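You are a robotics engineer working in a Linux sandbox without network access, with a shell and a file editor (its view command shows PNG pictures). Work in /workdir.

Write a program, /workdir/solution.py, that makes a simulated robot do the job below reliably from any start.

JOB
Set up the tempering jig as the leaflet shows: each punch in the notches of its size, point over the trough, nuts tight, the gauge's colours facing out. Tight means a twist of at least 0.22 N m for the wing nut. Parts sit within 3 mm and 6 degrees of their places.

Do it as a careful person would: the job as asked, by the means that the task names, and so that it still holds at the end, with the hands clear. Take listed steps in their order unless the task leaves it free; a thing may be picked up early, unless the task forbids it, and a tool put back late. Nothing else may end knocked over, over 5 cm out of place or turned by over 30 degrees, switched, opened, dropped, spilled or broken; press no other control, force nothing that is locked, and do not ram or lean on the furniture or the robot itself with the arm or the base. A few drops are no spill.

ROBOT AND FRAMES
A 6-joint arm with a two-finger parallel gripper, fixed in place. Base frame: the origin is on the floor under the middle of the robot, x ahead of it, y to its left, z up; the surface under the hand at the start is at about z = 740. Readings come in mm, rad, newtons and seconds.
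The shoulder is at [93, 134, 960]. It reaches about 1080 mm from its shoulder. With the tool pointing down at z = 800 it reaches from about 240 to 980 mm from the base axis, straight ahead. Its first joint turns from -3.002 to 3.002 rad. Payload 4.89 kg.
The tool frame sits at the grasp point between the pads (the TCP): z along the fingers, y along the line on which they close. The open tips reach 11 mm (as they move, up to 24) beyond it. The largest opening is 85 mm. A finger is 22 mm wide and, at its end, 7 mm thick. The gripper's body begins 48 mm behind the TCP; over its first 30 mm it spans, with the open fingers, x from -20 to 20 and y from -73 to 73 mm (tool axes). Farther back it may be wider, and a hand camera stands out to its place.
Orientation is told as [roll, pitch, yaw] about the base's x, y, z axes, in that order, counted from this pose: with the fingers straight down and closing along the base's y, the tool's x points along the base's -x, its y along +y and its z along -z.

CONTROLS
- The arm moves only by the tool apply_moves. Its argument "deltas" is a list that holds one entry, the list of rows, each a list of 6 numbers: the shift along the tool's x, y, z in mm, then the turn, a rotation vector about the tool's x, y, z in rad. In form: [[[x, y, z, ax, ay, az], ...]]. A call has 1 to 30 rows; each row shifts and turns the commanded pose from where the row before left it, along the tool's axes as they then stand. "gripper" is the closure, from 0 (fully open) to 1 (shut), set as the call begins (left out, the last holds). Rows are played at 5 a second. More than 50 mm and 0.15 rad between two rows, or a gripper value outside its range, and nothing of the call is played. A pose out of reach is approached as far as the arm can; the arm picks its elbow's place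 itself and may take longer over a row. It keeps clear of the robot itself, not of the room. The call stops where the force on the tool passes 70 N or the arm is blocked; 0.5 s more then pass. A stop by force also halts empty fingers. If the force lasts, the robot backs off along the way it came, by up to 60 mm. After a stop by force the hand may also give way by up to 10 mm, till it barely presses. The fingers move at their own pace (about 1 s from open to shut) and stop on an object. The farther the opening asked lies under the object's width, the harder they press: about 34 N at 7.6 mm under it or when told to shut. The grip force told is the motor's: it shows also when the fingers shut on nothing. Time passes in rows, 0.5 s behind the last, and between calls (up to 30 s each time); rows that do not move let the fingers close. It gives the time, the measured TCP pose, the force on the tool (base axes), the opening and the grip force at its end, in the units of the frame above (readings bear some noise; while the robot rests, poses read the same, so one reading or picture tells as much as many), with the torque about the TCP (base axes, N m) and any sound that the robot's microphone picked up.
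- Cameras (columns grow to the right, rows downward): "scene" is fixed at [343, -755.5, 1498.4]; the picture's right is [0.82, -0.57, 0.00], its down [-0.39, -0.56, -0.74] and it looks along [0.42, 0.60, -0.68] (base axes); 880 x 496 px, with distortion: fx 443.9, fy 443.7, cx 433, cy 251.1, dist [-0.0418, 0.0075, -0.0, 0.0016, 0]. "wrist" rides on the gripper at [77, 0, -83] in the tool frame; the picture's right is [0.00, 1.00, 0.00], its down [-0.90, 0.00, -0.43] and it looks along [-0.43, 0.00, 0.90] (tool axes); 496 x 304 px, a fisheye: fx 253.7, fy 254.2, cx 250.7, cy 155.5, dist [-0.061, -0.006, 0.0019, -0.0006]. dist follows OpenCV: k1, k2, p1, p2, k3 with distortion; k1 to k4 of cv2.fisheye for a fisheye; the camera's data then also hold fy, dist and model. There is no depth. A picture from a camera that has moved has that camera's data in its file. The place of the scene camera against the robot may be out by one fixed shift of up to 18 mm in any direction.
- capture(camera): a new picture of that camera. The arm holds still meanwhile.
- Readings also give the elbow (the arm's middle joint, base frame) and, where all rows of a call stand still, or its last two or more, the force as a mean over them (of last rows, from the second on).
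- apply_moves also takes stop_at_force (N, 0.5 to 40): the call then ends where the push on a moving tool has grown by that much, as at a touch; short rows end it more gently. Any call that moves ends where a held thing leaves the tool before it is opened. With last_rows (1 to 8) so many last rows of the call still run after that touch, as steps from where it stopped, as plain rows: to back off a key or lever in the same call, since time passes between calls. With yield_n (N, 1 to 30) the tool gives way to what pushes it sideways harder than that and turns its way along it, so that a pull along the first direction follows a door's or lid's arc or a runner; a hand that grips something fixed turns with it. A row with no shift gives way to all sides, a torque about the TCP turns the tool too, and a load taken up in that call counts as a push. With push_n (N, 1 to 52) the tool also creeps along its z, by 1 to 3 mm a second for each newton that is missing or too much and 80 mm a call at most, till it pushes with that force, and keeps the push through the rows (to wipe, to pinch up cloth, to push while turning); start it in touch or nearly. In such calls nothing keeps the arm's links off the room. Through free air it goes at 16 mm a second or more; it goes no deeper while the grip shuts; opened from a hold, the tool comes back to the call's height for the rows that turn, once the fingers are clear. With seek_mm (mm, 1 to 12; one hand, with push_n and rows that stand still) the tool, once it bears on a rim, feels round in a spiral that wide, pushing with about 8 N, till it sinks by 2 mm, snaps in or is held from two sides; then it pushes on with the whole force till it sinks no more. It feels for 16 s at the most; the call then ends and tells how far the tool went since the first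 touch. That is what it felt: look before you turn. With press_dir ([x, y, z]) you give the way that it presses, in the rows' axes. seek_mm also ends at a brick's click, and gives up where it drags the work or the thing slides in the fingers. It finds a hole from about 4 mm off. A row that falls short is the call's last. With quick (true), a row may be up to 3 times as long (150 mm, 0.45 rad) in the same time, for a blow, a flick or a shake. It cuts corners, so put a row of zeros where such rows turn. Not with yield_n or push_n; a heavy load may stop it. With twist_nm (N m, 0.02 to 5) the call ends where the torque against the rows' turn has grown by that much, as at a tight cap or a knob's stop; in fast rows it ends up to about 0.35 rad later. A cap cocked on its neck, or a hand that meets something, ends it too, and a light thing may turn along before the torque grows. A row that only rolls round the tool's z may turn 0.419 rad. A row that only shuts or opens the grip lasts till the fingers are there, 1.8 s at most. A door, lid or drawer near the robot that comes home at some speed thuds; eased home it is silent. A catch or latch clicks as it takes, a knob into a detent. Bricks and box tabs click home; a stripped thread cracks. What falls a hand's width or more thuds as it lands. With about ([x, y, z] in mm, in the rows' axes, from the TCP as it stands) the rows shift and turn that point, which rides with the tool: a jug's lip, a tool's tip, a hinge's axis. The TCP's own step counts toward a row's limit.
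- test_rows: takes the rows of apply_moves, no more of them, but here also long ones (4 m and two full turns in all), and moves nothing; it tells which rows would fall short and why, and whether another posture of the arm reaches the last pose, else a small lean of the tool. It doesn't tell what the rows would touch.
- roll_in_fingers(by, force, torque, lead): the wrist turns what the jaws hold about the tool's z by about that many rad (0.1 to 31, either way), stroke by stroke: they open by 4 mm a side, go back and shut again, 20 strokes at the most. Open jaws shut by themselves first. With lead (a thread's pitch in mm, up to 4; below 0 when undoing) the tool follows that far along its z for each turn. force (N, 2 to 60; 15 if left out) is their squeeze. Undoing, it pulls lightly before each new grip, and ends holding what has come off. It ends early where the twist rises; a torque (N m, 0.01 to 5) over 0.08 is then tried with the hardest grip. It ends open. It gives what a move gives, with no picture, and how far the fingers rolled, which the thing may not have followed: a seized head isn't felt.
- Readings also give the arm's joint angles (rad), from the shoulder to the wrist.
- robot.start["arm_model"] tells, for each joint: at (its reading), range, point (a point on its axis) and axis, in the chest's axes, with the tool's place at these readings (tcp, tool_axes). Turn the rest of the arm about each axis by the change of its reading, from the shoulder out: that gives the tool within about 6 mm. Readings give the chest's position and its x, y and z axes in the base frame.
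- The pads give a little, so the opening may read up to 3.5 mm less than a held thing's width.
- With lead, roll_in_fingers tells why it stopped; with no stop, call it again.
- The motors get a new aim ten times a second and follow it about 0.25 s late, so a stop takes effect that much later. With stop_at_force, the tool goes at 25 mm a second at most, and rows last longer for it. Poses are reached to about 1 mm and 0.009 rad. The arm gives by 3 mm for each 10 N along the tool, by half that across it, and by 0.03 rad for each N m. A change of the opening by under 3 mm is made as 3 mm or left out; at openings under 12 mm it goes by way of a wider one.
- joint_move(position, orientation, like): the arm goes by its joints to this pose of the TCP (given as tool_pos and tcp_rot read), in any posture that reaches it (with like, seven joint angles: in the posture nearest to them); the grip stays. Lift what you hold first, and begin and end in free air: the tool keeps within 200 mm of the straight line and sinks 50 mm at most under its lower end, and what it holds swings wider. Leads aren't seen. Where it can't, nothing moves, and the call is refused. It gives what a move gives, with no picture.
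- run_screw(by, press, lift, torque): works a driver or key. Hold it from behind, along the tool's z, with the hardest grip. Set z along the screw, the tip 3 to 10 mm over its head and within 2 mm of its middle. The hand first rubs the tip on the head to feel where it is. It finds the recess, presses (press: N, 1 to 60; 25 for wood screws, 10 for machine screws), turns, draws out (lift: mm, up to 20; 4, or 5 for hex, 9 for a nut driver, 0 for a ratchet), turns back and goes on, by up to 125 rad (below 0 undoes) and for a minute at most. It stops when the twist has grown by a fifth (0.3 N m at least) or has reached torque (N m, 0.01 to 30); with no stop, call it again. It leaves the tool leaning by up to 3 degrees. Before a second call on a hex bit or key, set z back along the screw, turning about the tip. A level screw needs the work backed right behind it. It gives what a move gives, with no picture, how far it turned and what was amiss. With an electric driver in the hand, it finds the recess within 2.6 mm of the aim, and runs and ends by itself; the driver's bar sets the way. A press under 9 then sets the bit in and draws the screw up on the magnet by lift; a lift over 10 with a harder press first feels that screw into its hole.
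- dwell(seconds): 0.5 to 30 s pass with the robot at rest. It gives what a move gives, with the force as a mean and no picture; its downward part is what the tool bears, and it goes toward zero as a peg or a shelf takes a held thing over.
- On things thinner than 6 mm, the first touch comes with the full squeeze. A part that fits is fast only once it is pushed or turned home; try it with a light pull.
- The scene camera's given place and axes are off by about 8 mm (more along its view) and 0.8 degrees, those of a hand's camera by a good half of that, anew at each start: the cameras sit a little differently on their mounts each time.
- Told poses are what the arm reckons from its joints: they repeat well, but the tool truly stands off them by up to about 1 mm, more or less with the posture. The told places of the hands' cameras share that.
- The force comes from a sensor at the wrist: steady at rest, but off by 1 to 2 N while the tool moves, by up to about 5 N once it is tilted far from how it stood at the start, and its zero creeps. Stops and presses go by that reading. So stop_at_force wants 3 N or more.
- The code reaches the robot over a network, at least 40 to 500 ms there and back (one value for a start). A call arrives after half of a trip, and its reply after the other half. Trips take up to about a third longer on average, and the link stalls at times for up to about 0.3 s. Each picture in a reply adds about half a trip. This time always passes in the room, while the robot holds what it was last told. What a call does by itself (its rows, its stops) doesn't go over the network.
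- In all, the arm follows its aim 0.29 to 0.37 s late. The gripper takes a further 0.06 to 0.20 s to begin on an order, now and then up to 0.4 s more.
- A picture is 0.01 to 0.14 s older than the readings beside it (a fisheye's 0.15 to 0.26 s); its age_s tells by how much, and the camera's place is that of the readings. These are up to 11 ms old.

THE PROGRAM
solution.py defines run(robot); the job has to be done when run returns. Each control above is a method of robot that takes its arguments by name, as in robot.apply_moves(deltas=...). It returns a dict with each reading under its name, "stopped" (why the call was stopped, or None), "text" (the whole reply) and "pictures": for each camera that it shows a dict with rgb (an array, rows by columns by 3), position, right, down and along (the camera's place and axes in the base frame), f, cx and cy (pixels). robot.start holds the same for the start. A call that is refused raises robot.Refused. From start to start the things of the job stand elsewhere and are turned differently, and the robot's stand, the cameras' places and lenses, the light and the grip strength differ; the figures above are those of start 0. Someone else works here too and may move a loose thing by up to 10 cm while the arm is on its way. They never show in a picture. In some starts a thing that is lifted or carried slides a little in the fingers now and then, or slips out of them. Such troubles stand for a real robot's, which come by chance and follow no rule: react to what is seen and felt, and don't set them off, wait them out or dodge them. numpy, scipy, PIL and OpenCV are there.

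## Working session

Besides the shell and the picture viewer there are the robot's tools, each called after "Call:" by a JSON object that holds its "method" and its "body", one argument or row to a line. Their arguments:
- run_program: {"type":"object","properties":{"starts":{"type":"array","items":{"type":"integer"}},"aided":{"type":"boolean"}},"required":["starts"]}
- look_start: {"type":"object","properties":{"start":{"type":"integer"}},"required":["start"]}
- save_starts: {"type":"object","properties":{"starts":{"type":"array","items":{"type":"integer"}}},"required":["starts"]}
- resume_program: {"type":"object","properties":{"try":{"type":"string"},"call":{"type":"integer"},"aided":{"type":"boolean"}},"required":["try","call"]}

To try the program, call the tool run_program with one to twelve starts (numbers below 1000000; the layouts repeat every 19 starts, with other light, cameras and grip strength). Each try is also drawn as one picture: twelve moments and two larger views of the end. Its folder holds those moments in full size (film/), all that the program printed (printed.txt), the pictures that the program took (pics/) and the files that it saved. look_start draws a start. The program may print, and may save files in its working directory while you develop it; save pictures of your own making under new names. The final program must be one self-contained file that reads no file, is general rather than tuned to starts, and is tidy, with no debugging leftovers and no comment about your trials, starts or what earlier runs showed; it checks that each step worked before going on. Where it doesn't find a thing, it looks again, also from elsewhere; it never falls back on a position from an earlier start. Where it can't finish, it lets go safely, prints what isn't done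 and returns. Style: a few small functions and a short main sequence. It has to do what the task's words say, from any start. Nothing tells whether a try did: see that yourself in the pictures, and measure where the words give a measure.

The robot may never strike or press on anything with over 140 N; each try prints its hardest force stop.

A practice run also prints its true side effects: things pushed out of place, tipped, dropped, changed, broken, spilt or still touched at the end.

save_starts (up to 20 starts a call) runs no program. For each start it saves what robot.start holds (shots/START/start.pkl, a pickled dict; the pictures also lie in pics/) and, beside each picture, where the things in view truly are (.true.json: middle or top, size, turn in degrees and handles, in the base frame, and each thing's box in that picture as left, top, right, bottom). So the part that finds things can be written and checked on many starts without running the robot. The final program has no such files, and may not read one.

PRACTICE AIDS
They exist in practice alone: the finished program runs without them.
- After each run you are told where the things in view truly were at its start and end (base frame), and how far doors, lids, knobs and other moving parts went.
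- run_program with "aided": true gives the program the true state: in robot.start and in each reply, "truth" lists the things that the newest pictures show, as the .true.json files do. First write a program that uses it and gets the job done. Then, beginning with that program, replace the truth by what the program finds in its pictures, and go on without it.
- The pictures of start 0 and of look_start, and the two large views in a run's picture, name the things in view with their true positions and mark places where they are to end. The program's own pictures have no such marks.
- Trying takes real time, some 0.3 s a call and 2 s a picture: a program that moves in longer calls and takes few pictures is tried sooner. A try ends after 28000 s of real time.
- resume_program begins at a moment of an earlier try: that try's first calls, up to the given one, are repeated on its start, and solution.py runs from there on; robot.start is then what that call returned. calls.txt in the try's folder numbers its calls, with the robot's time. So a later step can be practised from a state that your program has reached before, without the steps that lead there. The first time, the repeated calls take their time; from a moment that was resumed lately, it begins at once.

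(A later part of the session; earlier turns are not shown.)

```bash
cd /workdir; cat src/g_planning.py
```

```text
# ---------------------------------------------------------------- planning

CRUISE, CARRY, STANDOFF, RELEASE, DETOUR = 60.0, 25.0, 55.0, 5.0, 5000.0
LIFTS = (0, 15, 35, 60, 90, 130, 180, 250, 320)
PULLS = [(0, 0), (60, 0), (140, 0), (-80, 0)]
SIDESTEPS = PULLS + [(25, 0)] + list(itertools.product((0, 50), (-60, -20, 20, 60)))


def box_gaps(points, middles, halves):
    """The distance from each box to the nearest point."""
    return np.linalg.norm(np.maximum(abs(points[:, None] - middles) - halves, 0), axis=2).min(0, initial=99)


def segment_gap(points, start, end):
    share = np.clip((points - start) @ (end - start) / np.sum((end - start) ** 2), 0, 1)
    return np.linalg.norm(points - start - share[:, None] * (end - start), axis=1).min(initial=999)


class Obstacles:
    """The table and some things on it, as points, and the tool poses at which grasps have come to nothing."""

    def __init__(self, things, table, tried=()):
        self.floor, self.tried = table.height, tried
        self.points = np.concatenate([apply(thing.pose, thing.kind.shape.cloud) for thing in things])
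        self.tall = self.points[self.points[:, 2] > self.floor + 35][::3]
        self.tree = cKDTree(self.points)

    def hand_room(self, pose, opening, run_up=0.0):
        """Clearance of the hand at a pose and over a straight run up to it; the body is given more than the fingers."""
        middles, halves = hand_boxes(round(opening))
        middles, halves = middles - run_up / 2 * Z, halves + run_up / 2 * Z
        local = apply(inverse(pose), self.points[self.tree.query_ball_point(apply(pose, -60 * Z), 180)])
        local = local[(abs(local - (22, 0, -120)) < (100, 95, 165)).all(1)]
        lowest = apply(pose, box_corners(middles, halves))[..., 2].min(1)
        return (np.minimum(box_gaps(local, middles, halves), lowest - self.floor + 1) - 4 * (np.arange(14) < 4)).min()

    def arm_room(self, pose):
        """Clearance of the forearm and wrist; below zero where the pose is out of reach."""
        arm = posture(pose)
        if arm is None:
            return -1.0
        wrist, hand, side, link = arm['wrist'], arm['hand'], arm['side'], arm['link']
        links = ((arm['elbow'], wrist - 127 * side), (wrist - 147 * side, wrist),
                 (wrist - 20 * link, hand + 10 * link), (hand - 20 * pose[:3, 2], hand + 100 * pose[:3, 2]))
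        return min(min(segment_gap(self.tall, a, b), a[2] - self.floor, b[2] - self.floor) for a, b in links) - 54

    def pierce(self, shape, pose):
        near = self.points[self.tree.query_ball_point(apply(pose, shape.middle), shape.radius)]
        return (shape.depth(apply(inverse(pose), near)) > 1.5).any()

    def load_room(self, shape, pose):
        points = apply(pose, shape.cloud[::3])
        return min(self.tree.query(points, distance_upper_bound=30)[0].min(), points[:, 2].min() - self.floor)


def vias(pose, pulls):
    """Tool poses over a pose, first those straight above it, then those pulled in and aside or stood upright."""
    inward, (lean, yaw) = unit((SHOULDER - pose[:3, 3]) * (1, 1, 0)), lean_and_yaw(pose)
    leans = [lean] + [0 * lean] * int(np.linalg.norm(lean) > 0.1)
    return [tool_pose(pose[:3, 3] + pull * inward + aside * np.cross(Z, inward) + lift * Z, yaw, tilt)
            for tilt in leans for pull, aside in pulls for lift in LIFTS]


def route(start, end, opening, obstacles, load=None, pulls=PULLS):
    """A free way between two tool poses that leaves vertically if it can, keeps well over the table and arrives
    vertically; None if there is none. A load is a shape and its pose in the tool."""
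    def room(pose, loaded):
        if obstacles.arm_room(pose) < 0:
            return -1.0
        return min(obstacles.hand_room(pose, opening), obstacles.load_room(load[0], pose @ load[1]) if loaded else 30)

    def toll(i, j):
        plumb, least = i < 2 and cost[i, j] < DETOUR, 30.0
        for pose in line(nodes[i], nodes[j], 15):
            least = min(least, room(pose, load and not plumb))
            if least < (-1 if plumb else 3) + 1e-6:
                return np.inf
        return 0 if plumb else 30 * max(0, 16 - least)

    nodes = [start, end] + vias(start, pulls) + vias(end, pulls)
    lowest = np.r_[[tip_length(opening) * Z], apply(load[1], load[0].corners) if load else [0 * Z]]
    low = np.array([apply(pose, lowest)[:, 2].min() < obstacles.floor + (CARRY if load else CRUISE) for pose in nodes])
    places = np.array([np.r_[pose[:3, 3], 100 * np.r_[lean_and_yaw(pose)]] for pose in nodes])
    cost = 20 + np.linalg.norm(places[:, None] - places, axis=2) * (1 + 2 * (low[:, None] | low))
    for i, first, aslant in ((0, 2, DETOUR), (1, 2 + len(vias(start, pulls)), np.inf)):
        cost[i] = cost[:, i] = cost[i] + aslant
        cost[i, first:first + len(LIFTS)] = cost[first:first + len(LIFTS), i] = 1 + np.array(LIFTS)
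    for i in range(2, len(nodes)):
        if room(nodes[i], load) < 3:
            cost[i] = cost[:, i] = np.inf
    paid = set()
    while True:
        path, before = [1], dijkstra(cost, indices=0, return_predecessors=True)[1]
        while path[0] > 0:
            path.insert(0, before[path[0]])
        if path[0] < 0:
            return route(start, end, opening, obstacles, load, SIDESTEPS) if pulls is PULLS else None
        unpaid = {(min(edge), max(edge)) for edge in zip(path, path[1:])} - paid
        if not unpaid:
            return [nodes[i] for i in path[1:]]
        for i, j in unpaid:
            cost[i, j] = cost[j, i] = cost[i, j] + toll(i, j)
        paid |= unpaid


def grips(thing):
    """Where a thing can be held: the middle of the grip, the closing direction, the width, how far past the middle the
    tips may go, and a cost."""
    kind, up = thing.kind, thing.pose[2, :3]
    tips = unit(np.cross(up, Z)) if abs(up[1]) > 0.7 else X
    round_about = [np.array([np.cos(angle), np.sin(angle), 0]) for angle in np.arange(12) * PI / 12]
    along = ((0, 0), (-30, 1), (30, 1), (-60, 6), (60, 6))
    height = kind.shape.corners[:, 2].max()
    tooth = [((0, 0, height - below), X, 14.3, (4, 1), 15 - below / 2) for below in (3, 6, 9, 12)]
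    if kind.name in PUNCHES:
        size, length, _ = PUNCHES[kind.name]
        return [((54 - length / 2 + x, 0, 0), turn(roll * X)[:3, 1], size, (6, 3), 0.1 * abs(x) + 8 * abs(roll))
                for x in (0, -4, 4, -16, 16, -32, 32) for roll in (0, -0.2, 0.2)]
    return {
        'trough': [((x, 0, 12), Y, 54, (8, 5, 2), cost) for x, cost in along]
        + [((x, y, 12), Y, 3, (7,), cost + 2) for x, cost in along for y in (-25.5, 25.5)],
        'brick': [((1.15 * x, 0, 10), Y, 20, (5, 2), cost) for x, cost in along]
        + [((x, y, 8), Z, 16, (2.5,), cost) for x, cost in along for y in (-7, 7)],
        'steel comb': [((x, 0, 22), Y, 11, (12, 6), 2 * cost) for x, cost in along] + tooth,
        'copper comb': [((1.27 * x, 0, 11), Y, 20, (8, 4), 2 * cost) for x, cost in along] + tooth,
        'gauge': [((x / 2, 0, 22), Y, 12, (7, 3), cost) for x, cost in along]
        + [((x / 2, 0, 14), *across, (4, 1), cost + 8) for x, cost in along for across in ((Y, 12), (Z, 27.5))],
        'bar': [((0, 0, 15), Y, 10.6, (6, 3), 0)] + [((x, 0, 4), Y, 22, (2,), 8) for x in (-45, 45)]
        + [((0, y, 10.5), Z, 21, (3,), 8) for y in (-3, 3)],
        'cover': [((0, 0, 24), across, 19.4, (9, 5), abs(across[0])) for across in round_about]
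        + [((x, 0, 7), Y, 40, (4,), 5) for x in (-30, 30)],
        'sleeve': [((0, 0, 34), across, 18, (9, 4), 0) for across in round_about]
        + [((*3 * side * across[:2], 21.5), Z, 43, (5, 1), 10) for across in round_about[::3] for side in (-1, 1)],
        'collar': [((0, 0, 6), across, 23, (4, 2), 0) for across in round_about],
        'nut': [((0, 0, 18), tips, 39.5 - abs(tips[1]), (7.5, 5.5), 1), ((0, 0, 8), Y, 16.5, (4,), 0),
                ((0, 0, 10), Z, 20.5, (7, 5), 12)],
        'thermometer': [((0, 0, 5), across, 44.2, (9, 5, 2), 0) for across in round_about]
        + [((0, 0, 30), across, 5.5, (5, 2), 3) for across in round_about]
        + [(sign * 15 * across + 5 * Z, Z, 10, (3,), 3) for across in round_about for sign in (-1, 1)],
    }[kind.name]


@dataclass(eq=False)
class Grasp:
    """The tool's pose in the thing's axes, and the turn by which the closing fingers first square the thing."""
    tool: np.ndarray
    width: float
    opening: float
    cost: float
    squaring: np.ndarray

    def on(self, pose):
        return pose @ self.squaring @ self.tool


PITCHES = np.radians((0, -10, 10, -20, 20, -30, 30, -38, 38, -45, 45, -52, 52, -60, 60))
SQUARE, ASKEW = [(0, 0)], list(itertools.product((0, -0.35, 0.35, -0.7, 0.7, -1, 1), (0, -0.25, 0.25)))


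def on_wing(thing):
    """Whether a thing is a nut that has rolled onto one wing, which only level finger tips on the table can catch."""
    return thing.kind is NUT and abs(thing.pose[2, 0]) > 0.1


def grasps(thing, floor, slants):
    """All grasps on a thing as it lies. A slant is a yaw and a roll that the closing fingers give the thing."""
    lowest = apply(thing.pose, thing.kind.shape.corners)[:, 2].min()
    floor = lowest if lowest > floor + 4 else floor
    for (middle, across, width, depths, cost), (yaw, roll) in itertools.product(grips(thing), slants):
        centre, closing = apply(thing.pose, np.array(middle, float)), thing.pose[:3, :3] @ across
        slant = turn(yaw * Z) @ turn(roll * unit(np.cross(closing, Z)))
        pose, closing = shift(*centre) @ slant @ shift(*-centre) @ thing.pose, slant[:3, :3] @ closing
        if abs(closing[2]) > (0.45 if slants is SQUARE else 0.75) or (yaw and thing.kind.shape.radius > 70):
            continue
        down, squaring = unit(closing[2] * closing - Z), inverse(thing.pose) @ pose
        opening = width / np.cos(yaw) + 22 * np.tan(abs(yaw)) + 10 * abs(roll)
        fingers = box_corners(*hand_boxes(round(width + 4)))[[4, 9]].reshape(-1, 3)
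        for sign in (-1, 1):
            axes = frame(np.c_[np.cross(sign * closing, down), sign * closing, down], centre)
            for pitch in PITCHES[:1] if on_wing(thing) and not across[2] else PITCHES:
                level = axes @ turn(pitch * Y) @ shift(min(7, max(-7, 20 * np.sin(pitch))), 0, -tip_length(width))
                spare = (fingers @ level[2, :3]).min() + level[2, 3] - floor - (1 if thing.kind is NUT else 2)
                for depth in {min(depth, spare) for depth in depths if spare > min(depths) - 2}:
                    extra = 5 * pitch ** 2 + 0.4 * (depths[0] - depth) + 6 * abs(yaw) + 20 * closing[2] ** 2
                    yield Grasp(inverse(pose) @ shift(*depth * down) @ level, width, opening, cost + extra, squaring)


def strain(pose, room):
    """The cost of a tool pose for lack of room, reach and wrist roll."""
    arm = posture(pose)
    if arm['spare'] < 8 or abs(arm['roll']) > ROLL_LIMIT - 0.08:
        return np.inf
    return 12 / (room + 0.5) + 0.1 * max(0, 30 - arm['spare']) + 5 * max(0, abs(arm['roll']) - 2.2)


def picking(thing, grasp, obstacles):
    """The grasp with its opening and cost for the room round the thing; None if it is blocked or keeps failing."""
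    pose = grasp.on(thing.pose)
    failures = sum(abs((pose - other)[:3] / (0.3, 0.3, 0.3, 15)).max() < 1 for other in obstacles.tried)
    if failures > 2 or any(obstacles.arm_room(other) < 0 for other in (pose, pose @ shift(z=-STANDOFF), raised(pose, 40))):
        return None
    if grasp.opening > grasp.width + 5 and obstacles.pierce(thing.kind.shape, thing.pose @ grasp.squaring):
        return None
    shut = obstacles.hand_room(pose, grasp.width)
    if shut < 0.3:
        return None
    own, choices = apply(inverse(pose) @ thing.pose, thing.kind.shape.cloud), []
    for gap in (14, 8):
        opening = min(85, grasp.opening + gap)
        middles, halves = hand_boxes(round(opening))
        if box_gaps(own, middles - 30 * Z, halves + 30 * Z).min() > 1.2:
            choices.append((min(obstacles.hand_room(pose, opening, STANDOFF), shut, gap / 2 - 1), opening))
    room, opening = max(choices, default=(0, 0))
    if room < 0.3 or min(obstacles.hand_room(raised(pose, lift), grasp.width) for lift in (20, 45)) < 0.3:
        return None
    end_unseen = thing.kind.name in ('trough', 'brick') and own[:, 0].max() > 88
    cost = grasp.cost + strain(pose, room) + 6 * end_unseen + 5 * failures ** 2
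    return replace(grasp, opening=opening, cost=cost) if cost < np.inf else None


def placing(pose, width, entry, obstacles):
    """The cost of coming straight down to a tool pose and letting go there; infinite if that is blocked."""
    if any(obstacles.arm_room(other) < 0 for other in (pose, raised(pose, entry + 30), pose @ shift(z=-STANDOFF))):
        return np.inf
    room = obstacles.hand_room(pose, width + RELEASE, STANDOFF)
    if room > 0.8:
        room = min(room, *(obstacles.hand_room(raised(pose, lift), width) for lift in np.linspace(0, entry, 4)))
    return strain(pose, min(room, 6)) if room > 0.8 else np.inf


@dataclass(eq=False)
class Seat:
    """Where a kind belongs in the jig: the poses that will do, and how far above them it is clear of the jig."""
    kind: Kind
    poses: list
    entry: float

    def on(self, jig):
        return replace(self, poses=[jig.pose @ pose for pose in self.poses])


def transfers(thing, goals, entry, obstacles, slants=SQUARE, lean=1.15):
    """For each goal that a thing can be taken to, a grasp and that goal; roughly the best pair first."""
    options = list(grasps(thing, obstacles.floor, slants))
    downward = -np.reshape([grasp.tool[:3, 2] for grasp in options], (-1, 3)) @ np.array(goals)[:, 2, :3].T
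    leans = np.arccos(np.clip(downward, -1, 1))
    least = np.where(leans < lean, 5 * leans ** 2 + np.reshape([grasp.cost for grasp in options], (-1, 1)), np.inf)
    picks, places, ready, served = {}, {}, {}, set()
    for index in np.argsort(least, None)[:np.isfinite(least).sum()]:
        i, j = np.unravel_index(index, least.shape)
        for _, k, m in sorted(ready.values()):
            if ready[m][0] < least[i, j] + 8:
                served.add(ready.pop(m)[2])
                yield picks[k], goals[m]
        if i not in picks:
            picks[i] = picking(thing, options[i], obstacles)
        if picks[i] and j not in served:
            pose = goals[j] @ picks[i].tool
            key = tuple(np.round(pose[:3] * (20, 20, 20, 1)).ravel())
            if key not in places:
                places[key] = placing(pose, picks[i].width, entry, obstacles)
            cost = picks[i].cost + places[key] + 5 * leans[i, j] ** 2
            if cost < ready.get(j, [np.inf])[0]:
                ready[j] = cost, i, j
    yield from ((picks[k], goals[m]) for _, k, m in sorted(ready.values()))


def free_places(thing, tips, obstacles, table):
    """For three roomy spots on the table, within easy reach and near the thing, the poses in which it fits there."""
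    kind, yaws = thing.kind, np.arange(12) * PI / 6
    spots = grid(AREA, 20.0).reshape(-1, 2)
    spots = spots[abs(np.linalg.norm(spots - SHOULDER[:2], axis=1) - 570) < 200]
    outline = kind.shape.points[::len(kind.shape.points) // 24]
    points = spots[:, None, None] + [apply(kind.resting(tips[0], 0, 0, yaw, 0), outline)[:, :2] for yaw in yaws]
    rooms = (cKDTree(obstacles.points[::3, :2]).query(points)[0] * table.bears(points, 40)).min(2)
    worth = np.minimum(rooms, 90).mean(1) - 0.04 * np.linalg.norm(spots - thing.middle[:2], axis=1)
    for _ in range(3):
        best = np.where(rooms.max(1) > 12, worth, -np.inf).argmax()
        yield [kind.resting(tip, *spots[best], yaw, table.height) for yaw in yaws[rooms[best] > 12] for tip in tips]
        rooms[np.linalg.norm(spots - spots[best], axis=1) < 100] = 0


def stopovers(thing, like, obstacles, table, slants):
    """Pairs of a grasp and a free place on the table, first those in which the thing rests most like in a given pose."""
    if any(picking(thing, grasp, obstacles) for grasp in grasps(thing, obstacles.floor, slants)):
        for tips in sorted(thing.kind.ways_to_lie, key=lambda tips: -turn(tips[0])[2, :3] @ like[2, :3]):
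            for goals in filter(None, free_places(thing, tips, obstacles, table)):
                yield from transfers(thing, goals, 20, obstacles, slants)


def outcomes(kind, goal, table):
    """Ways in which a thing may come to rest when let go: turned a little, upright if it was tilted, and a nut on its
    side rolled onto one wing."""
    if goal[2, 2] > 0.7:
        goal = kind.resting(UPRIGHT, *goal[:2, 3], heading(goal[:3, 0]), table.height)
    roll = 0.3 * (kind is NUT and goal[2, 2] < 0.7)
    return [Thing(kind, frame(turn(0.1 * side * Z)[:3, :3] @ goal[:3, :3], goal[:3, 3]) @ turn(side * roll * Z))
            for side in (-1, 1)]


def first_step(thing, seat, obstacles, table, stops, slants=SQUARE):
    """A grasp and goal from which the seat is reached with that many stops on the table; None if there is none."""
    if stops == 0:
        return next(transfers(thing, seat.poses, seat.entry, obstacles, lean=0.02 if thing.kind is NUT else 0.8), None)
    ways = stopovers(thing, seat.poses[0] if stops == 1 else thing.pose, obstacles, table, slants)
    for grasp, goal in itertools.islice(ways, 36):
        if all(first_step(rested, seat, obstacles, table, stops - 1) for rested in outcomes(thing.kind, goal, table)):
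            return grasp, goal
    return None


def plan_transfer(thing, seat, obstacles, table):
    """A grasp and a goal for a thing, and whether that goal is the seat rather than a stop on the table."""
    for stops, slants in ((0, SQUARE), (1, SQUARE), (2, SQUARE), (1, ASKEW), (2, ASKEW)):
        plan = first_step(thing, seat, obstacles, table, stops, slants)
        if plan:
            return *plan, stops == 0
    return None


def leaflet_order():
    """The seats in the jig's axes, in the order in which the leaflet fills them."""
    def seat(name, x, y, z, entry, yaws=(PI / 2, -PI / 2), tips=(UPRIGHT,)):
        return Seat(KINDS[name], [shift(x, y, z) @ turn(yaw * Z) @ turn(tip) for yaw in yaws for tip in tips], entry)

    def on_studs(name, z):
        return [seat(name, STUD_X, side * STUD_Y, z, STUD_TOP - z, any_way) for side in (-1, 1)]

    any_way, rolls = np.arange(24) * PI / 12, [roll * X for roll in (0, -0.2, 0.2)]
    punches = [seat(name, WALL_X - 1.4 - length / 2, side * place, PUNCH_TOP - size / 2, size - 2, (PI,), rolls)
               for name, (size, length, place) in PUNCHES.items() for side in (-1, 1)]
    return [seat('trough', TROUGH_X, 0, PLATE, 5.3), seat('brick', COPPER_X, 0, PLATE, 24.1),
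            seat('steel comb', STEEL_X, 0, PLATE, 16), seat('copper comb', COPPER_X, 0, PLATE + 16, 8.1), *punches,
            *on_studs('sleeve', PLATE), seat('bar', STUD_X, 0, BAR_LEVEL, STUD_TOP - BAR_LEVEL),
            *on_studs('collar', BAR_LEVEL + 7), *on_studs('nut', BAR_LEVEL + 16),
            seat('cover', PIN_X, 0, POST_TOP, PIN_TOP - POST_TOP), seat('gauge', GAUGE_X, 0, PLATE, 9.4, (PI / 2,)),
            seat('thermometer', PIN_X, 0, POST_TOP + 50, 39, any_way, (PI * X,))]


SEATS = leaflet_order()
```

```bash
cd /workdir; cat src/h_bench.py src/i_handling.py
```

```text
# ---------------------------------------------------------------- looking

CAMERA_PLACE, CAMERA_SIGHT = np.array([77.0, 0, -83]), unit(np.array([-0.43, 0, 0.903]))
SURVEY = ([tool_pose((410, y, 1015), 0, 0.15 * Y) for y in (330, 70, -190, -450, -700)]
          + [tool_pose((620, y, 1015), 0, 0.1 * Y) for y in (-620, -400, -150, 100, 350)]
          + [tool_pose(SHOULDER + (810 * np.cos(pan), 810 * np.sin(pan), 55), pan)
             for pan in (0.55, 0.25, -0.05, -0.35, -0.58, -0.8)])
JIG_VIEWS = ((0, 0, 0, 250, 0), (20, 90, 0.3, 200, 0), (0, 80, PI / 2, 200, 0), (0, -80, -PI / 2, 200, 0),
             (20, -90, -0.3, 200, 0), (0, 0, 0, 200, -0.5), (0, 0, 0, 200, 0.5))
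WIDE_OPEN, SURE = 85.0, 0.55
FREE = (3, 3, 3, 0.05, 0.05, 0.05)


def viewpoint(target, yaw, distance, pitch=0.0, lean=0.0):
    """The tool pose at which the wrist camera looks at a point; leaning away from the robot, it sees farther."""
    outward = unit((target - SHOULDER) * (1, 1, 0))
    axes = (turn(lean * np.cross(outward, Z)) @ turn(yaw * Z) @ turn(pitch * Y) @ DOWN)[:3, :3]
    return frame(axes, target - axes @ (distance * CAMERA_SIGHT + CAMERA_PLACE))


def displacement(kind, first, second):
    """How far a kind's corners lie apart between two poses, at the most."""
    return np.linalg.norm(apply(first, kind.shape.corners) - apply(second, kind.shape.corners), axis=1).max()


class Bench:
    """The arm, what is known of the table and the things on it, and the thing in the hand with its pose there."""

    def __init__(self, robot):
        self.arm, self.camera = Arm(robot), Camera()
        self.jig, self.table, self.things, self.tried = None, None, [], []
        self.load, self.held, self.first_hold = None, None, None

    def obstacles(self, without=None):
        return Obstacles([thing for thing in self.things if thing is not without], self.table, self.tried)

    def neighbours(self, thing):
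        return [other for other in self.things if other is not thing and other.kind is not PICKETS and
                np.linalg.norm(other.middle - thing.middle) < other.kind.shape.radius + thing.kind.shape.radius + 100]

    def on_jig(self, thing):
        return (abs(apply(inverse(self.jig.pose), thing.middle)[:2]) < (105, 155)).all()

    def missing(self):
        counts = {kind: kind.count - sum(thing.kind.family == kind.family for thing in self.things) for kind in KINDS.values()}
        return {kind: count for kind, count in counts.items() if count > 0}

    def snap(self):
        shot = self.arm.robot.capture(camera='wrist')['pictures']['wrist']
        return Picture(shot, self.arm.pose, self.arm.width, self.camera)

    def tour(self, poses):
        """Pictures from those poses that can be reached on straight lines."""
        return [self.snap() for pose in poses if posture(pose) and self.arm.follow([pose], rest=2, opening=WIDE_OPEN)]

    def travel(self, pose, opening=None):
        """Takes the hand to a pose, round the things on the table; gently if it carries something."""
        way = route(self.arm.pose, pose, opening or self.arm.width, self.obstacles(self.load),
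                    self.load and (self.load.kind.shape, self.held))
        if way is None:
            raise Trouble('there was no free way')
        if not self.arm.follow(way, 16.0 if self.load else 45.0, rest=2, opening=opening):
            raise Trouble('a move was cut short')

    def look_at(self, point, distance, count=3, side=0 * X):
        """Pictures of a point from different sides, or from one."""
        obstacles, pictures = self.obstacles(), []
        tall = [thing.model for thing in self.things if thing.kind in (*FIXTURES, PICKETS)]
        for far in distance + np.arange(4) * 40:
            views = [viewpoint(point, yaw, far, *slant) for yaw in np.arange(12) * PI / 6
                     for slant in ((0, 0), (-0.25, 0), (0.3, 0), (0, 0.35), (0, 0.6))]
            views = [view for view in views if obstacles.arm_room(view) > 10 and obstacles.hand_room(view, WIDE_OPEN) > 17]
            if len(views) > count:
                break

        def worth(view):
            eye = apply(view, CAMERA_PLACE)
            novelty = min([np.linalg.norm(eye - picture.pose[:3, 3]) for picture in pictures] + [0.6 * distance])
            return (novelty + 150 * unit(eye - point) @ side + 100 * unhidden(point[None], eye, tall)[0] - 40 * np.hypot(*view[:2, 2])
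                    - 8 * abs(lean_and_yaw(view)[1] - lean_and_yaw(self.arm.pose)[1]))

        while views and len(pictures) < count:
            view = views.pop(int(np.argmax([worth(view) for view in views])))
            with contextlib.suppress(Trouble):
                self.travel(view, WIDE_OPEN)
                pictures.append(self.snap())
        return pictures

    def search(self, point, half, replacing=None):
        """Looks for the missing things in a square round a point, in place of a doubtful thing that lies there."""
        pictures = self.look_at(point, 150 + 0.8 * half)
        if pictures:
            self.things = [thing for thing in self.things if thing is not replacing]
            area = span(half, point[0]), span(half, point[1])
            self.things += find(self.missing(), pictures, area, self.table, self.things, 0.35)

    def seek(self, kinds, point, half, lost=None):
        """Looks for a part of one of the kinds that may have fallen anyhow, in a square round a point."""
        pictures = self.look_at(point, 150 + 0.8 * half, 4)
        if not pictures:
            raise Trouble('there was no place to look from')
        self.things = [thing for thing in self.things if thing is not lost]
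        guesses = [Thing(seat.kind, pose) for seat in SEATS if seat.kind in kinds
                   for pose in seat.on(self.jig).poses[:12:2] if np.linalg.norm(pose[:2, 3] - point[:2]) < half]
        if lost:
            falls = np.arange(0, lost.middle[2] - self.table.height, 12)
            guesses += [Thing(lost.kind, raised(lost.pose, -fall)) for fall in falls]
        ground = Ground(point, pictures, self.things, self.table)
        best = find_fallen(kinds, guesses, (span(half, point[0]), span(half, point[1])), ground)
        if best.merit > 0.33:
            self.things.append(best)

    def find_jig(self):
        """Finds the jig and the table, and calibrates the camera on the jig. Gives the pictures of the whole table."""
        survey = self.tour(SURVEY)
        self.camera.wood = commonest_wood(survey)
        self.jig = find_jig(survey)
        centre = self.jig.pose[:3, 3]
        self.arm.follow([tool_pose((*centre[:2], 1015), 0)])
        views = [viewpoint(centre + (x, y, 20), *view) for x, y, *view in JIG_VIEWS]
        close = self.tour(raised(pose, max(0, centre[2] + 125 - pose[2, 3])) for pose in views)
        self.jig.pose = calibrate(*self.jig.model, close + nearest_views(survey, JIG, self.jig.pose))
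        for picture in survey:
            picture.usable, picture.cache = picture.clear_of_hand(), {}
        self.table = Table(survey, self.jig.pose[2, 3])
        self.table.narrow(self.jig.middle, 660)
        self.things = [self.jig] + find(dict.fromkeys(FIXTURES, 1), survey, AREA, self.table, [self.jig])
        return survey

    def check_jig(self):
        """Measures the jig again; if it has been pushed, the parts in it have gone along."""
        pictures, placed = self.look_at(self.jig.middle, 240, 4), [thing for thing in self.things if thing.placed]
        pose, support = fit(*self.jig.model, pictures, ON_TABLE, COARSE, [thing.model for thing in placed])
        if support > 0.35 and displacement(JIG, pose, self.jig.pose) > 1.5:
            motion = pose @ inverse(self.jig.pose)
            for thing in [self.jig] + placed:
                thing.pose = motion @ thing.pose

    def take_stock(self, survey=None):
        """Finds all loose parts afresh; looks closely at doubtful ones, and at whatever else shows while any is missing."""
        if survey is None:
            self.travel(SURVEY[0], WIDE_OPEN)
            survey = self.tour(SURVEY)
        self.things = [thing for thing in self.things if thing.placed or thing.kind.name not in KINDS]
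        found = find(self.missing(), survey, AREA, self.table, self.things)
        self.things += found
        for thing in sorted(found, key=lambda thing: thing.merit):
            if thing.merit < (SURE if thing.kind.stage > 1 else 0.4) or thing.kind in WOBBLES or thing.kind.name in PUNCHES:
                self.search(thing.middle, 20 + thing.kind.shape.radius, thing)
        on_jig = [(apply(self.jig.pose, y * Y), 110) for y in (-70, 70)]
        for place, half in [(place, 80) for place in leftovers(survey, self.table, self.things)[:12]] + on_jig:
            with contextlib.suppress(Trouble):
                if self.missing():
                    self.seek(list(self.missing()), place, half)

    def confirm(self, thing, limit):
        """Measures a thing again from where the hand is, and gives its pose; raises if it is not where it was."""
        picture, others = self.snap(), [other.model for other in self.neighbours(thing)]
        if len(visible_edges(picture, *thing.model, others)[0]) < 25:
            return thing.pose
        pose, support = fit(*thing.model, [picture], ON_TABLE, COARSE, others)
        if support < 0.35 or displacement(thing.kind, pose, thing.pose) > limit:
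            raise Lost(thing, thing.middle)
        return pose

    def locate(self, thing, guesses, pictures):
        """Measures a thing that may lie anyhow near some first guesses. Tells whether it was seen."""
        others = [other.model for other in self.neighbours(thing)]
        starts = [guess @ shift(x) for guess in guesses for x in (0, -4, 4, -9, 9)]
        pose, support = max((fit(thing.kind.shape, start, pictures, FREE, COARSE, others) for start in starts),
                            key=lambda found: found[1])
        if support > 0.42:
            thing.pose = pose
        return support > 0.42

    def face_colours(self, gauge):
        """Turns the gauge's model so that its y axis points out of the coloured face and its x axis to the warm end."""
        middle = gauge.kind.shape.middle
        faces = [(warming(gauge.pose, side, self.look_at(gauge.middle, 190, 1, side * gauge.pose[:3, 1])), side)
                 for side in (1, -1)]
        change, side = max(faces, key=lambda face: abs(face[0]))
        if abs(change) < 0.3:
            if abs(gauge.pose[2, 1]) < 0.7:
                raise Lost(gauge, gauge.middle)
            change, side = 1, -np.sign(gauge.pose[2, 1])
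        axes = np.diag([np.sign(change), side, np.sign(change) * side])
        gauge.pose = gauge.pose @ frame(axes, middle - axes @ middle)


# ---------------------------------------------------------------- handling

TIGHT, PITCH = 0.45, 1.25


def pick(bench, thing, grasp):
    """Takes a thing up, having checked from afar and from near that it lies as planned."""
    arm = bench.arm
    bench.travel(grasp.on(thing.pose) @ shift(z=-STANDOFF), grasp.opening)
    thing.pose, standoff = bench.confirm(thing, 5), arm.pose
    target = grasp.on(thing.pose)
    try:
        arm.follow([target @ shift(z=-40)], rest=0)
        arm.follow([target], step=5, rest=2, stop_at_force=6)
        bench.confirm(thing, 4)
        if np.linalg.norm(difference(target, arm.pose)[:3]) > 2.5:
            raise Lost(thing, thing.middle)
        if on_wing(thing):
            arm.follow([raised(arm.pose, -6)], step=0.8, stop_at_force=3)
        arm.grip(0)
        give = 1 if thing.kind.name in PUNCHES else 9.5 if thing.kind is NUT and abs(grasp.tool[2, 1]) > 0.7 else 3.5
        if not -give < arm.width - grasp.width < 1.9:
            arm.grip(grasp.opening)
            raise Lost(thing, thing.middle)
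    except Trouble:
        arm.follow([standoff], step=15)
        raise
    off = difference(arm.pose, target)
    bench.load, bench.held = thing, nudge(off * (1, 0, 1, 0, 1, 0)) @ inverse(grasp.tool)
    bench.first_hold = bench.snap(), bench.held
    arm.follow([raised(arm.pose, 12)], step=5, rest=0)
    check_load(bench)


def measure_load(bench):
    """Finds how the load sits in the fingers now, in case it has slid."""
    picture, held = bench.first_hold
    motion, gain = track_slide(bench.load.kind.shape, held, picture, bench.snap())
    bench.held = motion @ held if gain > 1.3 else held


def lower(bench, goal, entry, allowed):
    """Lowers the load onto a goal, feeling for the way in if it catches more than the allowed height above it."""
    arm = bench.arm
    for _ in range(3):
        bench.travel(raised(goal @ inverse(bench.held), entry + 12))
        measure_load(bench)
        tool = goal @ inverse(bench.held)
        arm.follow([raised(tool, entry + 6)], step=5)
        arm.follow([raised(tool, -3)], step=2, stop_at_force=4)
        if arm.pose[2, 3] > tool[2, 3] + allowed and holding(bench):
            arm.play([np.zeros(6)] * 3, push_n=7, seek_mm=3, press_dir=list(-arm.pose[2, :3]))
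            if arm.pose[2, 3] < tool[2, 3] + allowed:
                arm.follow([raised(tool, arm.pose[2, 3] - tool[2, 3] + 1.5)], step=2)
                arm.follow([raised(tool, -3)], step=1.5, stop_at_force=4)
        check_load(bench)
        if arm.pose[2, 3] < tool[2, 3] + allowed:
            return
        arm.follow([raised(arm.pose, entry + 12 + tool[2, 3] - arm.pose[2, 3])], step=5)
    raise Trouble(f'the {bench.load.kind.name} did not go in')


def butt_up(bench, goal):
    """Slides a punch along its notches until its butt touches the jig's back wall."""
    arm, back = bench.arm, -goal[:3, 0]
    arm.follow([raised(arm.pose, 2.5)], step=1.5)
    arm.follow([shift(*8 * back) @ arm.aim], step=0.6, stop_at_force=4)
    arm.follow([shift(*-1.2 * back) @ arm.pose], step=1.5)
    arm.follow([raised(arm.aim, -5)], step=1, stop_at_force=4)


def holding(bench):
    return bench.arm.width > 1.5


def check_load(bench):
    if not holding(bench):
        raise Trouble(f'the {bench.load.kind.name} slipped')


def let_go(bench):
    """Opens the fingers a little and backs off. The load is taken to stay where it was held."""
    arm, thing = bench.arm, bench.load
    thing.pose, bench.load = arm.pose @ bench.held, None
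    arm.grip(arm.width + RELEASE + 0.5)
    arm.follow([arm.pose @ shift(z=-STANDOFF)], step=15, rest=2)


def seated(thing, goal, height):
    """Whether a thing lies at a goal, or up to some height above it."""
    moved = apply(thing.pose, thing.kind.shape.corners) - apply(goal, thing.kind.shape.corners)
    aside = np.linalg.norm(thing.middle[:2] - apply(goal, thing.kind.shape.middle)[:2])
    return aside < 3 and abs(moved[:, 2]).max() < height and abs(moved[:, :2]).max() < 10


def sits(bench, thing, goal):
    """Checks in pictures that a thing sits at its goal; if not, notes where it is."""
    middle = apply(goal, thing.kind.shape.middle)
    pictures = [bench.snap()] + bench.look_at(middle, 150 + 0.5 * thing.kind.shape.radius, 2)
    if not bench.locate(thing, (goal, thing.pose), pictures):
        raise Lost(thing, middle)
    if thing.kind is GAUGE:
        bench.face_colours(thing)
    return seated(thing, goal, 4)


def stroke(bench, nut):
    """The tool poses, wings along the pads, with the longest free clockwise turn round a nut."""
    obstacles, options = bench.obstacles(nut), []
    place = nut.pose[:3, 3] + (4 + tip_length(16.5)) * Z
    for start in heading(nut.pose[:3, 0]) + np.array([0, PI]):
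        poses = [tool_pose(place, start - k * PI / 10) for k in range(11)]
        options.append(list(itertools.takewhile(
            lambda pose: obstacles.arm_room(pose) > 0 and abs(posture(pose)['roll']) < 2.7 and obstacles.hand_room(pose, 48) > 1, poses)))
    return max(options, key=len)


def screw_down(bench, nut):
    """Runs a nut down by its hub in half turns, then tightens it with the wings bearing on the edges of the pads."""
    arm = bench.arm
    for count in range(32):
        poses = stroke(bench, nut)
        if len(poses) < 3:
            break
        if count == 0:
            bench.travel(raised(poses[0], 45), 48)
        arm.follow([raised(poses[0], PITCH / 2)], **({} if count else dict(step=5, stop_at_force=8)))
        slack = arm.reply['torque'][2]
        arm.grip(0)
        if not 13 < arm.width < 21:
            break
        free = arm.play([(0, 0, PITCH / 20, 0, 0, PI / 10)] * (len(poses) - 1) + [np.zeros(6)], twist_nm=0.15)
        twist = arm.reply['torque'][2] - slack
        while not free and twist < TIGHT and lean_and_yaw(arm.pose)[1] > lean_and_yaw(poses[-1])[1]:
            arm.play([(0, 0, 0, 0, 0, 0.07), np.zeros(6), np.zeros(6)])
            twist = arm.reply['torque'][2] - slack
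        nut.pose = shift(*nut.pose[:3, 3]) @ turn((heading(arm.pose[:3, 0]) + 0.4 * (not free)) * Z)
        arm.grip(48)
        if twist >= TIGHT:
            arm.follow([raised(arm.pose, STANDOFF)], step=15, rest=2)
            return
    arm.grip(48)
    arm.follow([raised(arm.pose, STANDOFF)], step=15, rest=2)
    raise Lost(nut, nut.middle)


def drag(bench, thing):
    """Draws a part that cannot be gripped towards the open table, pressing on its top with the shut finger tips."""
    arm, obstacles, cloud = bench.arm, bench.obstacles(thing), apply(thing.pose, thing.kind.shape.cloud)
    top = np.r_[thing.middle[:2], cloud[np.linalg.norm((cloud - thing.middle)[:, :2], axis=1) < 10, 2].max()]

    def crowding(way):
        gaps = [obstacles.tree.query(cloud[::3] + share * way)[0].min() for share in (0.15, 0.4, 0.7, 1)]
        return sum(10 / (gap + 0.5) for gap in gaps) + 0.02 * abs(np.linalg.norm(top + way - SHOULDER) - 570)

    for way, lean, yaw in itertools.product(sorted(ring(40, 0, 16), key=crowding)[:4],
                                            [0 * X, *ring(0.3, 0, 8), *ring(0.6, 0, 8)], np.arange(12) * PI / 6):
        touch = tool_pose(top, yaw, lean) @ shift(z=-tip_length(0))
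        if all(placing(shift(*share * way) @ touch, 0, 20, obstacles) < np.inf for share in (0, 0.5, 1)):
            bench.travel(touch @ shift(z=-STANDOFF), 0)
            arm.follow([touch @ shift(z=4)], step=3, stop_at_force=4)
            arm.follow([shift(*way) @ arm.pose], step=3, push_n=7)
            arm.follow([arm.pose @ shift(z=-STANDOFF)], step=15, rest=2)
            return


def put_aside(bench):
    """Sets the load down on a free spot of the table, lying as nearly as it is held, or else right where it is."""
    thing, arm = bench.load, bench.arm
    obstacles, thing.pose = bench.obstacles(thing), arm.pose @ bench.held
    goals = [goal for tips in thing.kind.ways_to_lie for goals in free_places(thing, tips, obstacles, bench.table)
             for goal in goals]

    def cost(goal):
        tool = goal @ inverse(bench.held)
        return placing(tool, arm.width, 20, obstacles) + 20 * tool[2, 2] + (thing.pose[:3, :3] * -goal[:3, :3]).sum()

    try:
        if not goals:
            raise Trouble('there was no free place on the table')
        lower(bench, min(goals, key=cost), 8, 8)
    except Trouble:
        check_load(bench)
        arm.follow([raised(arm.pose, bench.table.height - arm.pose[2, 3])], step=4, stop_at_force=4)
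    let_go(bench)
```

```bash
cd /workdir; cat src/j_main.py; cat dev/trace.py; cat dev/harness.py; cat dev/opt.py; cat dev/drops.py; cat lg.sh lg3.sh
```

```text
# ---------------------------------------------------------------- the job

def next_part(bench, kind):
    """A loose part of a kind: one that lies on the jig, or else the nearest to the robot."""
    def loose():
        return [thing for thing in bench.things if thing.kind is kind and not thing.placed]

    if not loose():
        bench.take_stock()
    if not loose():
        raise Trouble(f'no {kind.name} was found')
    return min(loose(), key=lambda thing: (not bench.on_jig(thing), np.linalg.norm(thing.middle - SHOULDER)))


def move(bench, thing, seat, allowed):
    """Takes a part to its seat and gives the goal there, or to a stop on the table and gives None."""
    plan = plan_transfer(thing, seat, bench.obstacles(thing), bench.table)
    if plan is None:
        drag(bench, thing)
        raise Lost(thing, thing.middle)
    grasp, goal, final = plan
    bench.tried.append(grasp.on(thing.pose))
    pick(bench, thing, grasp)
    lower(bench, goal, *((seat.entry, allowed) if final else (8, 8)))
    if final and thing.kind.name in PUNCHES:
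        butt_up(bench, goal)
    let_go(bench)
    if final:
        return goal
    bench.seek([thing.kind], thing.middle, 40, thing)
    return None


def advance(bench, seat):
    """Brings a part one step towards its seat; tells whether it now sits there."""
    thing, allowed = next_part(bench, seat.kind), 13 if seat.kind is NUT else 2.5
    if thing.kind is GAUGE:
        bench.face_colours(thing)
    goal = min(seat.poses, key=lambda pose: displacement(thing.kind, thing.pose, pose))
    if not seated(thing, goal, allowed):
        goal = move(bench, thing, seat, allowed)
        if goal is None:
            return False
    if thing.kind is NUT:
        thing.pose = goal
        screw_down(bench, thing)
        goal = thing.pose
    if not sits(bench, thing, goal):
        raise Trouble(f'the {thing.kind.name} does not sit in its place')
    thing.pose, thing.placed = goal, True
    return True


def recover(bench, trouble):
    """Empties the hand, looks for what has slipped out of it or has been lost, and checks that the jig has not moved."""
    thing = bench.load
    if thing:
        bench.arm.play([np.zeros(6)] * 3)
        if holding(bench):
            put_aside(bench)
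        else:
            thing.pose, bench.load = bench.arm.pose @ bench.held, None
        bench.seek([thing.kind], np.r_[thing.middle[:2], bench.table.height], 130, thing)
    elif isinstance(trouble, Lost):
        kinds = [kind for kind in KINDS.values() if kind.family == trouble.thing.kind.family]
        bench.seek(kinds, np.r_[trouble.place[:2], bench.table.height], 130, trouble.thing)
    bench.check_jig()


def fill(bench, seat):
    """Works at a seat until its part sits there."""
    trouble, bench.tried = None, []
    for _ in range(16):
        try:
            if trouble:
                recover(bench, trouble)
            trouble = None
            if advance(bench, seat.on(bench.jig)):
                return
        except Trouble as error:
            trouble = error
    raise trouble or Trouble(f'the {seat.kind.name} did not reach its place')


def stand_back(bench):
    """Sets down whatever is still held, and raises the hand."""
    arm = bench.arm
    if bench.load and holding(bench):
        with contextlib.suppress(Trouble):
            put_aside(bench)
    arm.follow([raised(arm.pose, max(0, 1000 - arm.pose[2, 3]))])


def run(robot):
    bench, todo = Bench(robot), list(SEATS)
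    try:
        bench.take_stock(bench.find_jig())
        while todo:
            fill(bench, todo[0])
            todo.pop(0)
        print('The jig is set up.')
    except (Trouble, robot.Refused) as trouble:
        print(f'Stopped: {trouble}. Not done:', ', '.join(seat.kind.name for seat in todo))
    stand_back(bench)
SPY=None;RESUME=None;SKIP=();GOON=False;NOSLIDE=False
def E(a,b): return (difference(a,b)*(1,1,1,1e3,1e3,1e3)).round(1)
def hook(owner,name,before=None,after=None):
    g=owner if isinstance(owner,dict) else None
    fn=g[name] if g is not None else getattr(owner,name)
    def w(*a,**k):
        c=before(*a,**k) if before else None
        try: r=fn(*a,**k)
        except Trouble as e:
            if not getattr(e,'told',0): SPY.log('!!',name,repr(e),LASTFIT and round(LASTFIT[-1][1],2));e.told=1
            raise
        if after: after(r,c,*a,**k)
        return r
    if g is not None: g[name]=w
    else: setattr(owner,name,w)
G=globals()
LASTFIT=[]
hook(G,'fit',None,lambda r,c,*a,**k:(LASTFIT.append(r),LASTFIT.__delitem__(slice(0,-40))))
def tl(F): return ' '.join(f'{t.kind.name}{t.middle.round().astype(int).tolist()}:{t.merit:.2f}'+(f'/{np.degrees(np.arccos(t.pose[2,2])):.0f}/{np.degrees(np.arcsin(t.pose[2,0])):.0f}' if t.kind in WOBBLES else '') for t in F)
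hook(G,'find',None,lambda r,c,w,*a,**k:SPY.log('find',[k.name for k in w] if len(w)<5 else len(w),'->',tl(r if len(r)<5 else sorted(r,key=lambda t:t.merit)[:3]),len(r)))
hook(Bench,'confirm',None,lambda r,c,b,t,l:SPY.log('  confirm',E(t.pose,r),round(LASTFIT[-1][1],2)))
hook(Bench,'take_stock',None,lambda r,c,b,*a:(SPY.log('stock missing',[k.name for k in b.missing()]),save_state(b,f'stock{SPY.n}')))
hook(Bench,'face_colours',lambda b,t:t.pose,lambda r,c,b,t:SPY.log('  colours flip',not np.allclose(c,t.pose)))
hook(G,'warming',None,lambda r,c,*a:SPY.log('  warming',round(float(r),2)))
def fallen(r,c,kinds,guesses,area,g):
    SPY.log('fallen',tl([r]),r.pose[2,:3].round(2),np.round(r.parts,2))
    pickle.dump(dict(kinds=[k.name for k in kinds],guesses=[(t.kind.name,t.pose) for t in guesses],area=area,caps=list(range(len(SPY.pics)-len(g.pictures),len(SPY.pics))),known=[(t.kind.name,t.pose) for t in g.known],best=(r.kind.name,r.pose,r.merit),mount=g.pictures[0].camera.mount,wood=g.pictures[0].camera.wood,height=g.table.height),open(f'seek{SPY.n}.pkl','wb'))
hook(G,'find_fallen',None,fallen)
def ln(T): return int(np.degrees(np.linalg.norm(lean_and_yaw(T)[0])))
hook(G,'plan_transfer',None,lambda r,c,t,*a:SPY.log('==',t.kind.name,t.middle.round(),r and (r[2],round(r[0].width,1),round(r[0].opening),ln(r[0].on(t.pose)),ln(r[1]@r[0].tool),r[1][:3,3].round().tolist())))
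def picked(r,c,b,t,g):
    SPY.log('  picked w',b.arm.width);SPY.pics[-1].update(role='ref',kind=t.kind.name,held=b.held)
hook(G,'pick',None,picked)
def tracked(r,c,*a):
    SPY.log('  load',E(shift(z=18),r[0]@shift(z=18))[[0,2,4]],round(r[1],2),'SLID' if r[1]>1.3 else '');SPY.pics[-1].update(role='load')
hook(G,'track_slide',None,tracked)
hook(G,'lower',None,lambda r,c,b,g,*a:SPY.log('  lowered',E(g,b.arm.pose@b.held)))
hook(G,'sits',None,lambda r,c,b,t,g:SPY.log('  sits',r,E(g,t.pose),round(max(f[1] for f in LASTFIT[-10:]),2)))
hook(G,'screw_down',None,lambda r,c,b,t:SPY.log('  screwed'))
hook(G,'advance');hook(G,'recover',lambda b,t:t and SPY.log('recover',t,b.arm.pose[:3,3],b.arm.width))
FILLED=[0]
def filled(r,c,b,s): FILLED[0]+=1;save_state(b,f's{FILLED[0]}')
hook(G,'fill',None,filled)
real_run=run
def run(robot):
    global SPY
    SPY=Spy(robot)
    n=0
    if RESUME:
        Bench.find_jig=lambda b:load_state(b,RESUME) or 'resumed'
        ts=Bench.take_stock;Bench.take_stock=lambda b,s=None:None if s=='resumed' else ts(b,s)
        n=FILLED[0]=sum(t[3] for t in pickle.load(open(RESUME,'rb'))['things'])
    G['SEATS']=[s for s in SEATS if s.kind.name not in SKIP][n:]
    count=[0];ts2=Bench.take_stock
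    def limited(b,s=None):
        count[0]+=1
        if count[0]>3: raise Trouble('dev: too many surveys')
        return ts2(b,s)
    Bench.take_stock=limited
    try: real_run(SPY)
    finally: pickle.dump(SPY.pics,open('pics.pkl','wb'))
hook(G,'butt_up',None,lambda r,c,b,g:SPY.log('  butt',E(g,b.arm.pose@b.held)[:3]))
hook(G,'drag',lambda b,t:SPY.log('  drag'))
hook(Bench,'check_jig',lambda b:b.jig.pose,lambda r,c,b:SPY.log('  jig',round(displacement(JIG,LASTFIT[-1][0],c),1),round(LASTFIT[-1][1],2)))
import pickle,time,os
np.set_printoptions(suppress=True,linewidth=170,precision=2)
class Spy:
    """dev only: logs every call"""
    def __init__(s,robot,n=0):
        s.r=robot;s.start=robot.start;s.Refused=robot.Refused;s.n=n;s.f=open('log.txt','w');s.t0=time.time();s.pics=[];s.last=s.start
    def __getattr__(s,name):
        fn=getattr(s.r,name)
        def call(**kw):
            o=fn(**kw);s.n+=1
            k={a:b for a,b in kw.items() if a not in('deltas','camera')}
            if 'deltas' in kw:
                d=np.array(kw['deltas'][0]);k['rows']=len(d);k['sum']=d.sum(0).round(2).tolist()
            if name=='capture':
                s.pics.append(dict(n=s.n,pic=o['pictures'][kw['camera']],pos=s.last['tool_pos'],rot=s.last['tcp_rot'],width=s.last['gripper_width'],truth=o.get('truth')))
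                s.log(f"#{s.n} capture {len(s.pics)-1}")
            elif 'tool_pos' in o:
                extra={a:o[a] for a in o if a[:6]!="joints" and a not in ('time_s','tool_pos','tcp_rot','wrist_force','torque','gripper_width','grasp_force','joint angles','elbow','chest position','chest axes','text','pictures','truth','stopped')}
                s.log(f"#{s.n} t{o['time_s']:.0f} {name[:5]} {k} -> p{o['tool_pos']} r{o['tcp_rot']} F{o['wrist_force']} M{o['torque']} w{o['gripper_width']} g{o['grasp_force']} {o['stopped'] or ''} {extra or ''}")
                s.last=o
            return o
        return call
    def log(s,*a): print(f'[{time.time()-s.t0:.0f}]',*a,file=s.f,flush=True)
def allkinds(): return {k.name:k for k in [JIG,PICKETS,*FIXTURES,*KINDS.values()]}
def save_state(b,name):
    pickle.dump(dict(n=b.arm.robot.n,things=[(t.kind.name,t.pose,t.merit,t.placed) for t in b.things],mount=b.camera.mount,wood=b.camera.wood,height=b.table.height,outline=b.table.outline),open(name+'.pkl','wb'))
    b.arm.robot.log('STATE',name,'call',b.arm.robot.n)
def load_state(b,path):
    d=pickle.load(open(path,'rb'));K=allkinds()
    b.things=[Thing(K[n],p,m,pl) for n,p,m,pl in d['things']];b.jig=b.things[0];b.camera.mount=d['mount'];b.camera.wood=d['wood']
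    b.table=Table.__new__(Table);b.table.height=d['height'];b.table.outline=d['outline'];b.arm.robot.n=d['n']
_run=run
def run(robot):
    global RESUME,SKIP
    t=robot.start['time_s']
    late=('sleeve','bar','collar','nut','cover','gauge','thermometer')
    for (t0,path,skip) in CASES:
        if abs(t-t0)<3: RESUME,SKIP='/workdir/runs/'+path,skip
    _run(robot)
CASES=[(1647.8,'023_start22/s4.pkl',('medium punch','large punch','sleeve','bar','collar','nut','cover','gauge','thermometer'))]
DROPPED=set();_lower=G['lower'];_fill=G['fill'];CUR=[None];RNG=[None];MODES=None
def fill_d(b,s): CUR[0]=s;return _fill(b,s)
G['fill']=fill_d
def lower_d(b,goal,entry,allowed):
    if RNG[0] is None: RNG[0]=np.random.default_rng(int(abs(b.jig.pose[0,3])*100)+FILLED[0])
    rng=RNG[0];k=b.load.kind;arm=b.arm
    if id(CUR[0]) in DROPPED or entry==8 or (MODES and k.name not in MODES): return _lower(b,goal,entry,allowed)
    DROPPED.add(id(CUR[0]));u=rng.random()
    mode=MODES[k.name] if MODES else ('tilt' if k.tumbles and u<.55 and k.name!='collar' else 'mid' if u>.75 else 'jig')
    if mode=='tilt':
        O=b.obstacles(b.load);b.load.pose=arm.pose@b.held
        c=[raised(g,14)@inverse(b.held) for gs in free_places(b.load,(.95*X,-.95*X),O,b.table) for g in gs]
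        if k.name=='sleeve': c=[shift(*t[:3,3])@turn(s*.8*(arm.pose[:3,1]))@frame(arm.pose[:3,:3],0) for t in c[:1] for s in(1,-1)]
        c=[t for t in c if placing(t,arm.width+10,20,O)<np.inf]
        if c: b.travel(c[0])
        else: mode='mid'
    if mode!='tilt':
        way=[arm.pose]
        for p in route(arm.pose,raised(goal@inverse(b.held),entry+12),arm.width,b.obstacles(b.load),(k.shape,b.held)): way+=line(way[-1],p,16)
        mid=[apply(p@b.held,k.shape.middle) for p in way];gm=apply(goal,k.shape.middle)
        over=[i for i,m in enumerate(mid) if (abs(apply(inverse(b.jig.pose),m)[:2])<(105,155)).all() and np.linalg.norm((m-gm)[:2])>12]
        i=rng.choice(over) if mode=='jig' and over else int(len(way)*rng.uniform(.15,.6))
        arm.follow(way[1:i+1],45)
    SPY.log('DROP',mode,k.name,apply(inverse(b.jig.pose)@arm.pose@b.held,k.shape.middle).round())
    arm.play([np.zeros(6)]*4,arm.width+14);arm.follow([raised(arm.pose,25)],step=12);arm.grip(0)
    if arm.width>1.5: arm.grip(60);arm.width=0
    b.held=inverse(arm.pose)@raised(arm.pose,-25)@b.held
    raise Trouble('dev drop')
G['lower']=lower_d
#!/bin/bash
# compact log: one line per transfer
grep -v '#' runs/$1/log.txt | grep -v STATE | sed -E 's/^\[([0-9]+)\] +/\1 /; s/ +/ /g; s/\[ /[/g; s/ \]/]/g; s/\. / /g; s/\.\]/]/g' | awk '{t=$1; $1=""; if ($2=="==") printf "\n%s%s",t,$0; else if ($2=="confirm") printf " |c %s",$NF; else if ($2=="lowered") printf " |low %s %s %s",$3,$4,$5; else if ($2=="picked") printf " |w%s",$4; else printf " |%s",$0}'; echo
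#!/bin/bash
# very compact: drops, finds, troubles
for r in "$@"; do echo "#### $r"; ./lg.sh $r | tail -n +${FROM:-2} | sed -E "s/np.float64//g; s/\| !! advance Trouble\('dev drop'\)[^|]*\| recover[^|]*//; s/\|c [0-9.]+ \|c [0-9.]+ //; s/\| load [^|S]*\|/|/g; s/\| sits True[^|]*/|OK/; s/\|low[^|]*//g; s/\| butt[^|]*//; s/, \[[0-9., -]+\]\)/)/; s/\] \[[0-9. -]+\] ?(\||$)/]\1/g; s/\| find \[[^]]*punch[^]]*\] -> [a-z]+ punch\[[^|]*//g; s/\| recover [^|]*//g" | cut -c1-${W:-330} | uniq -f1; done
```

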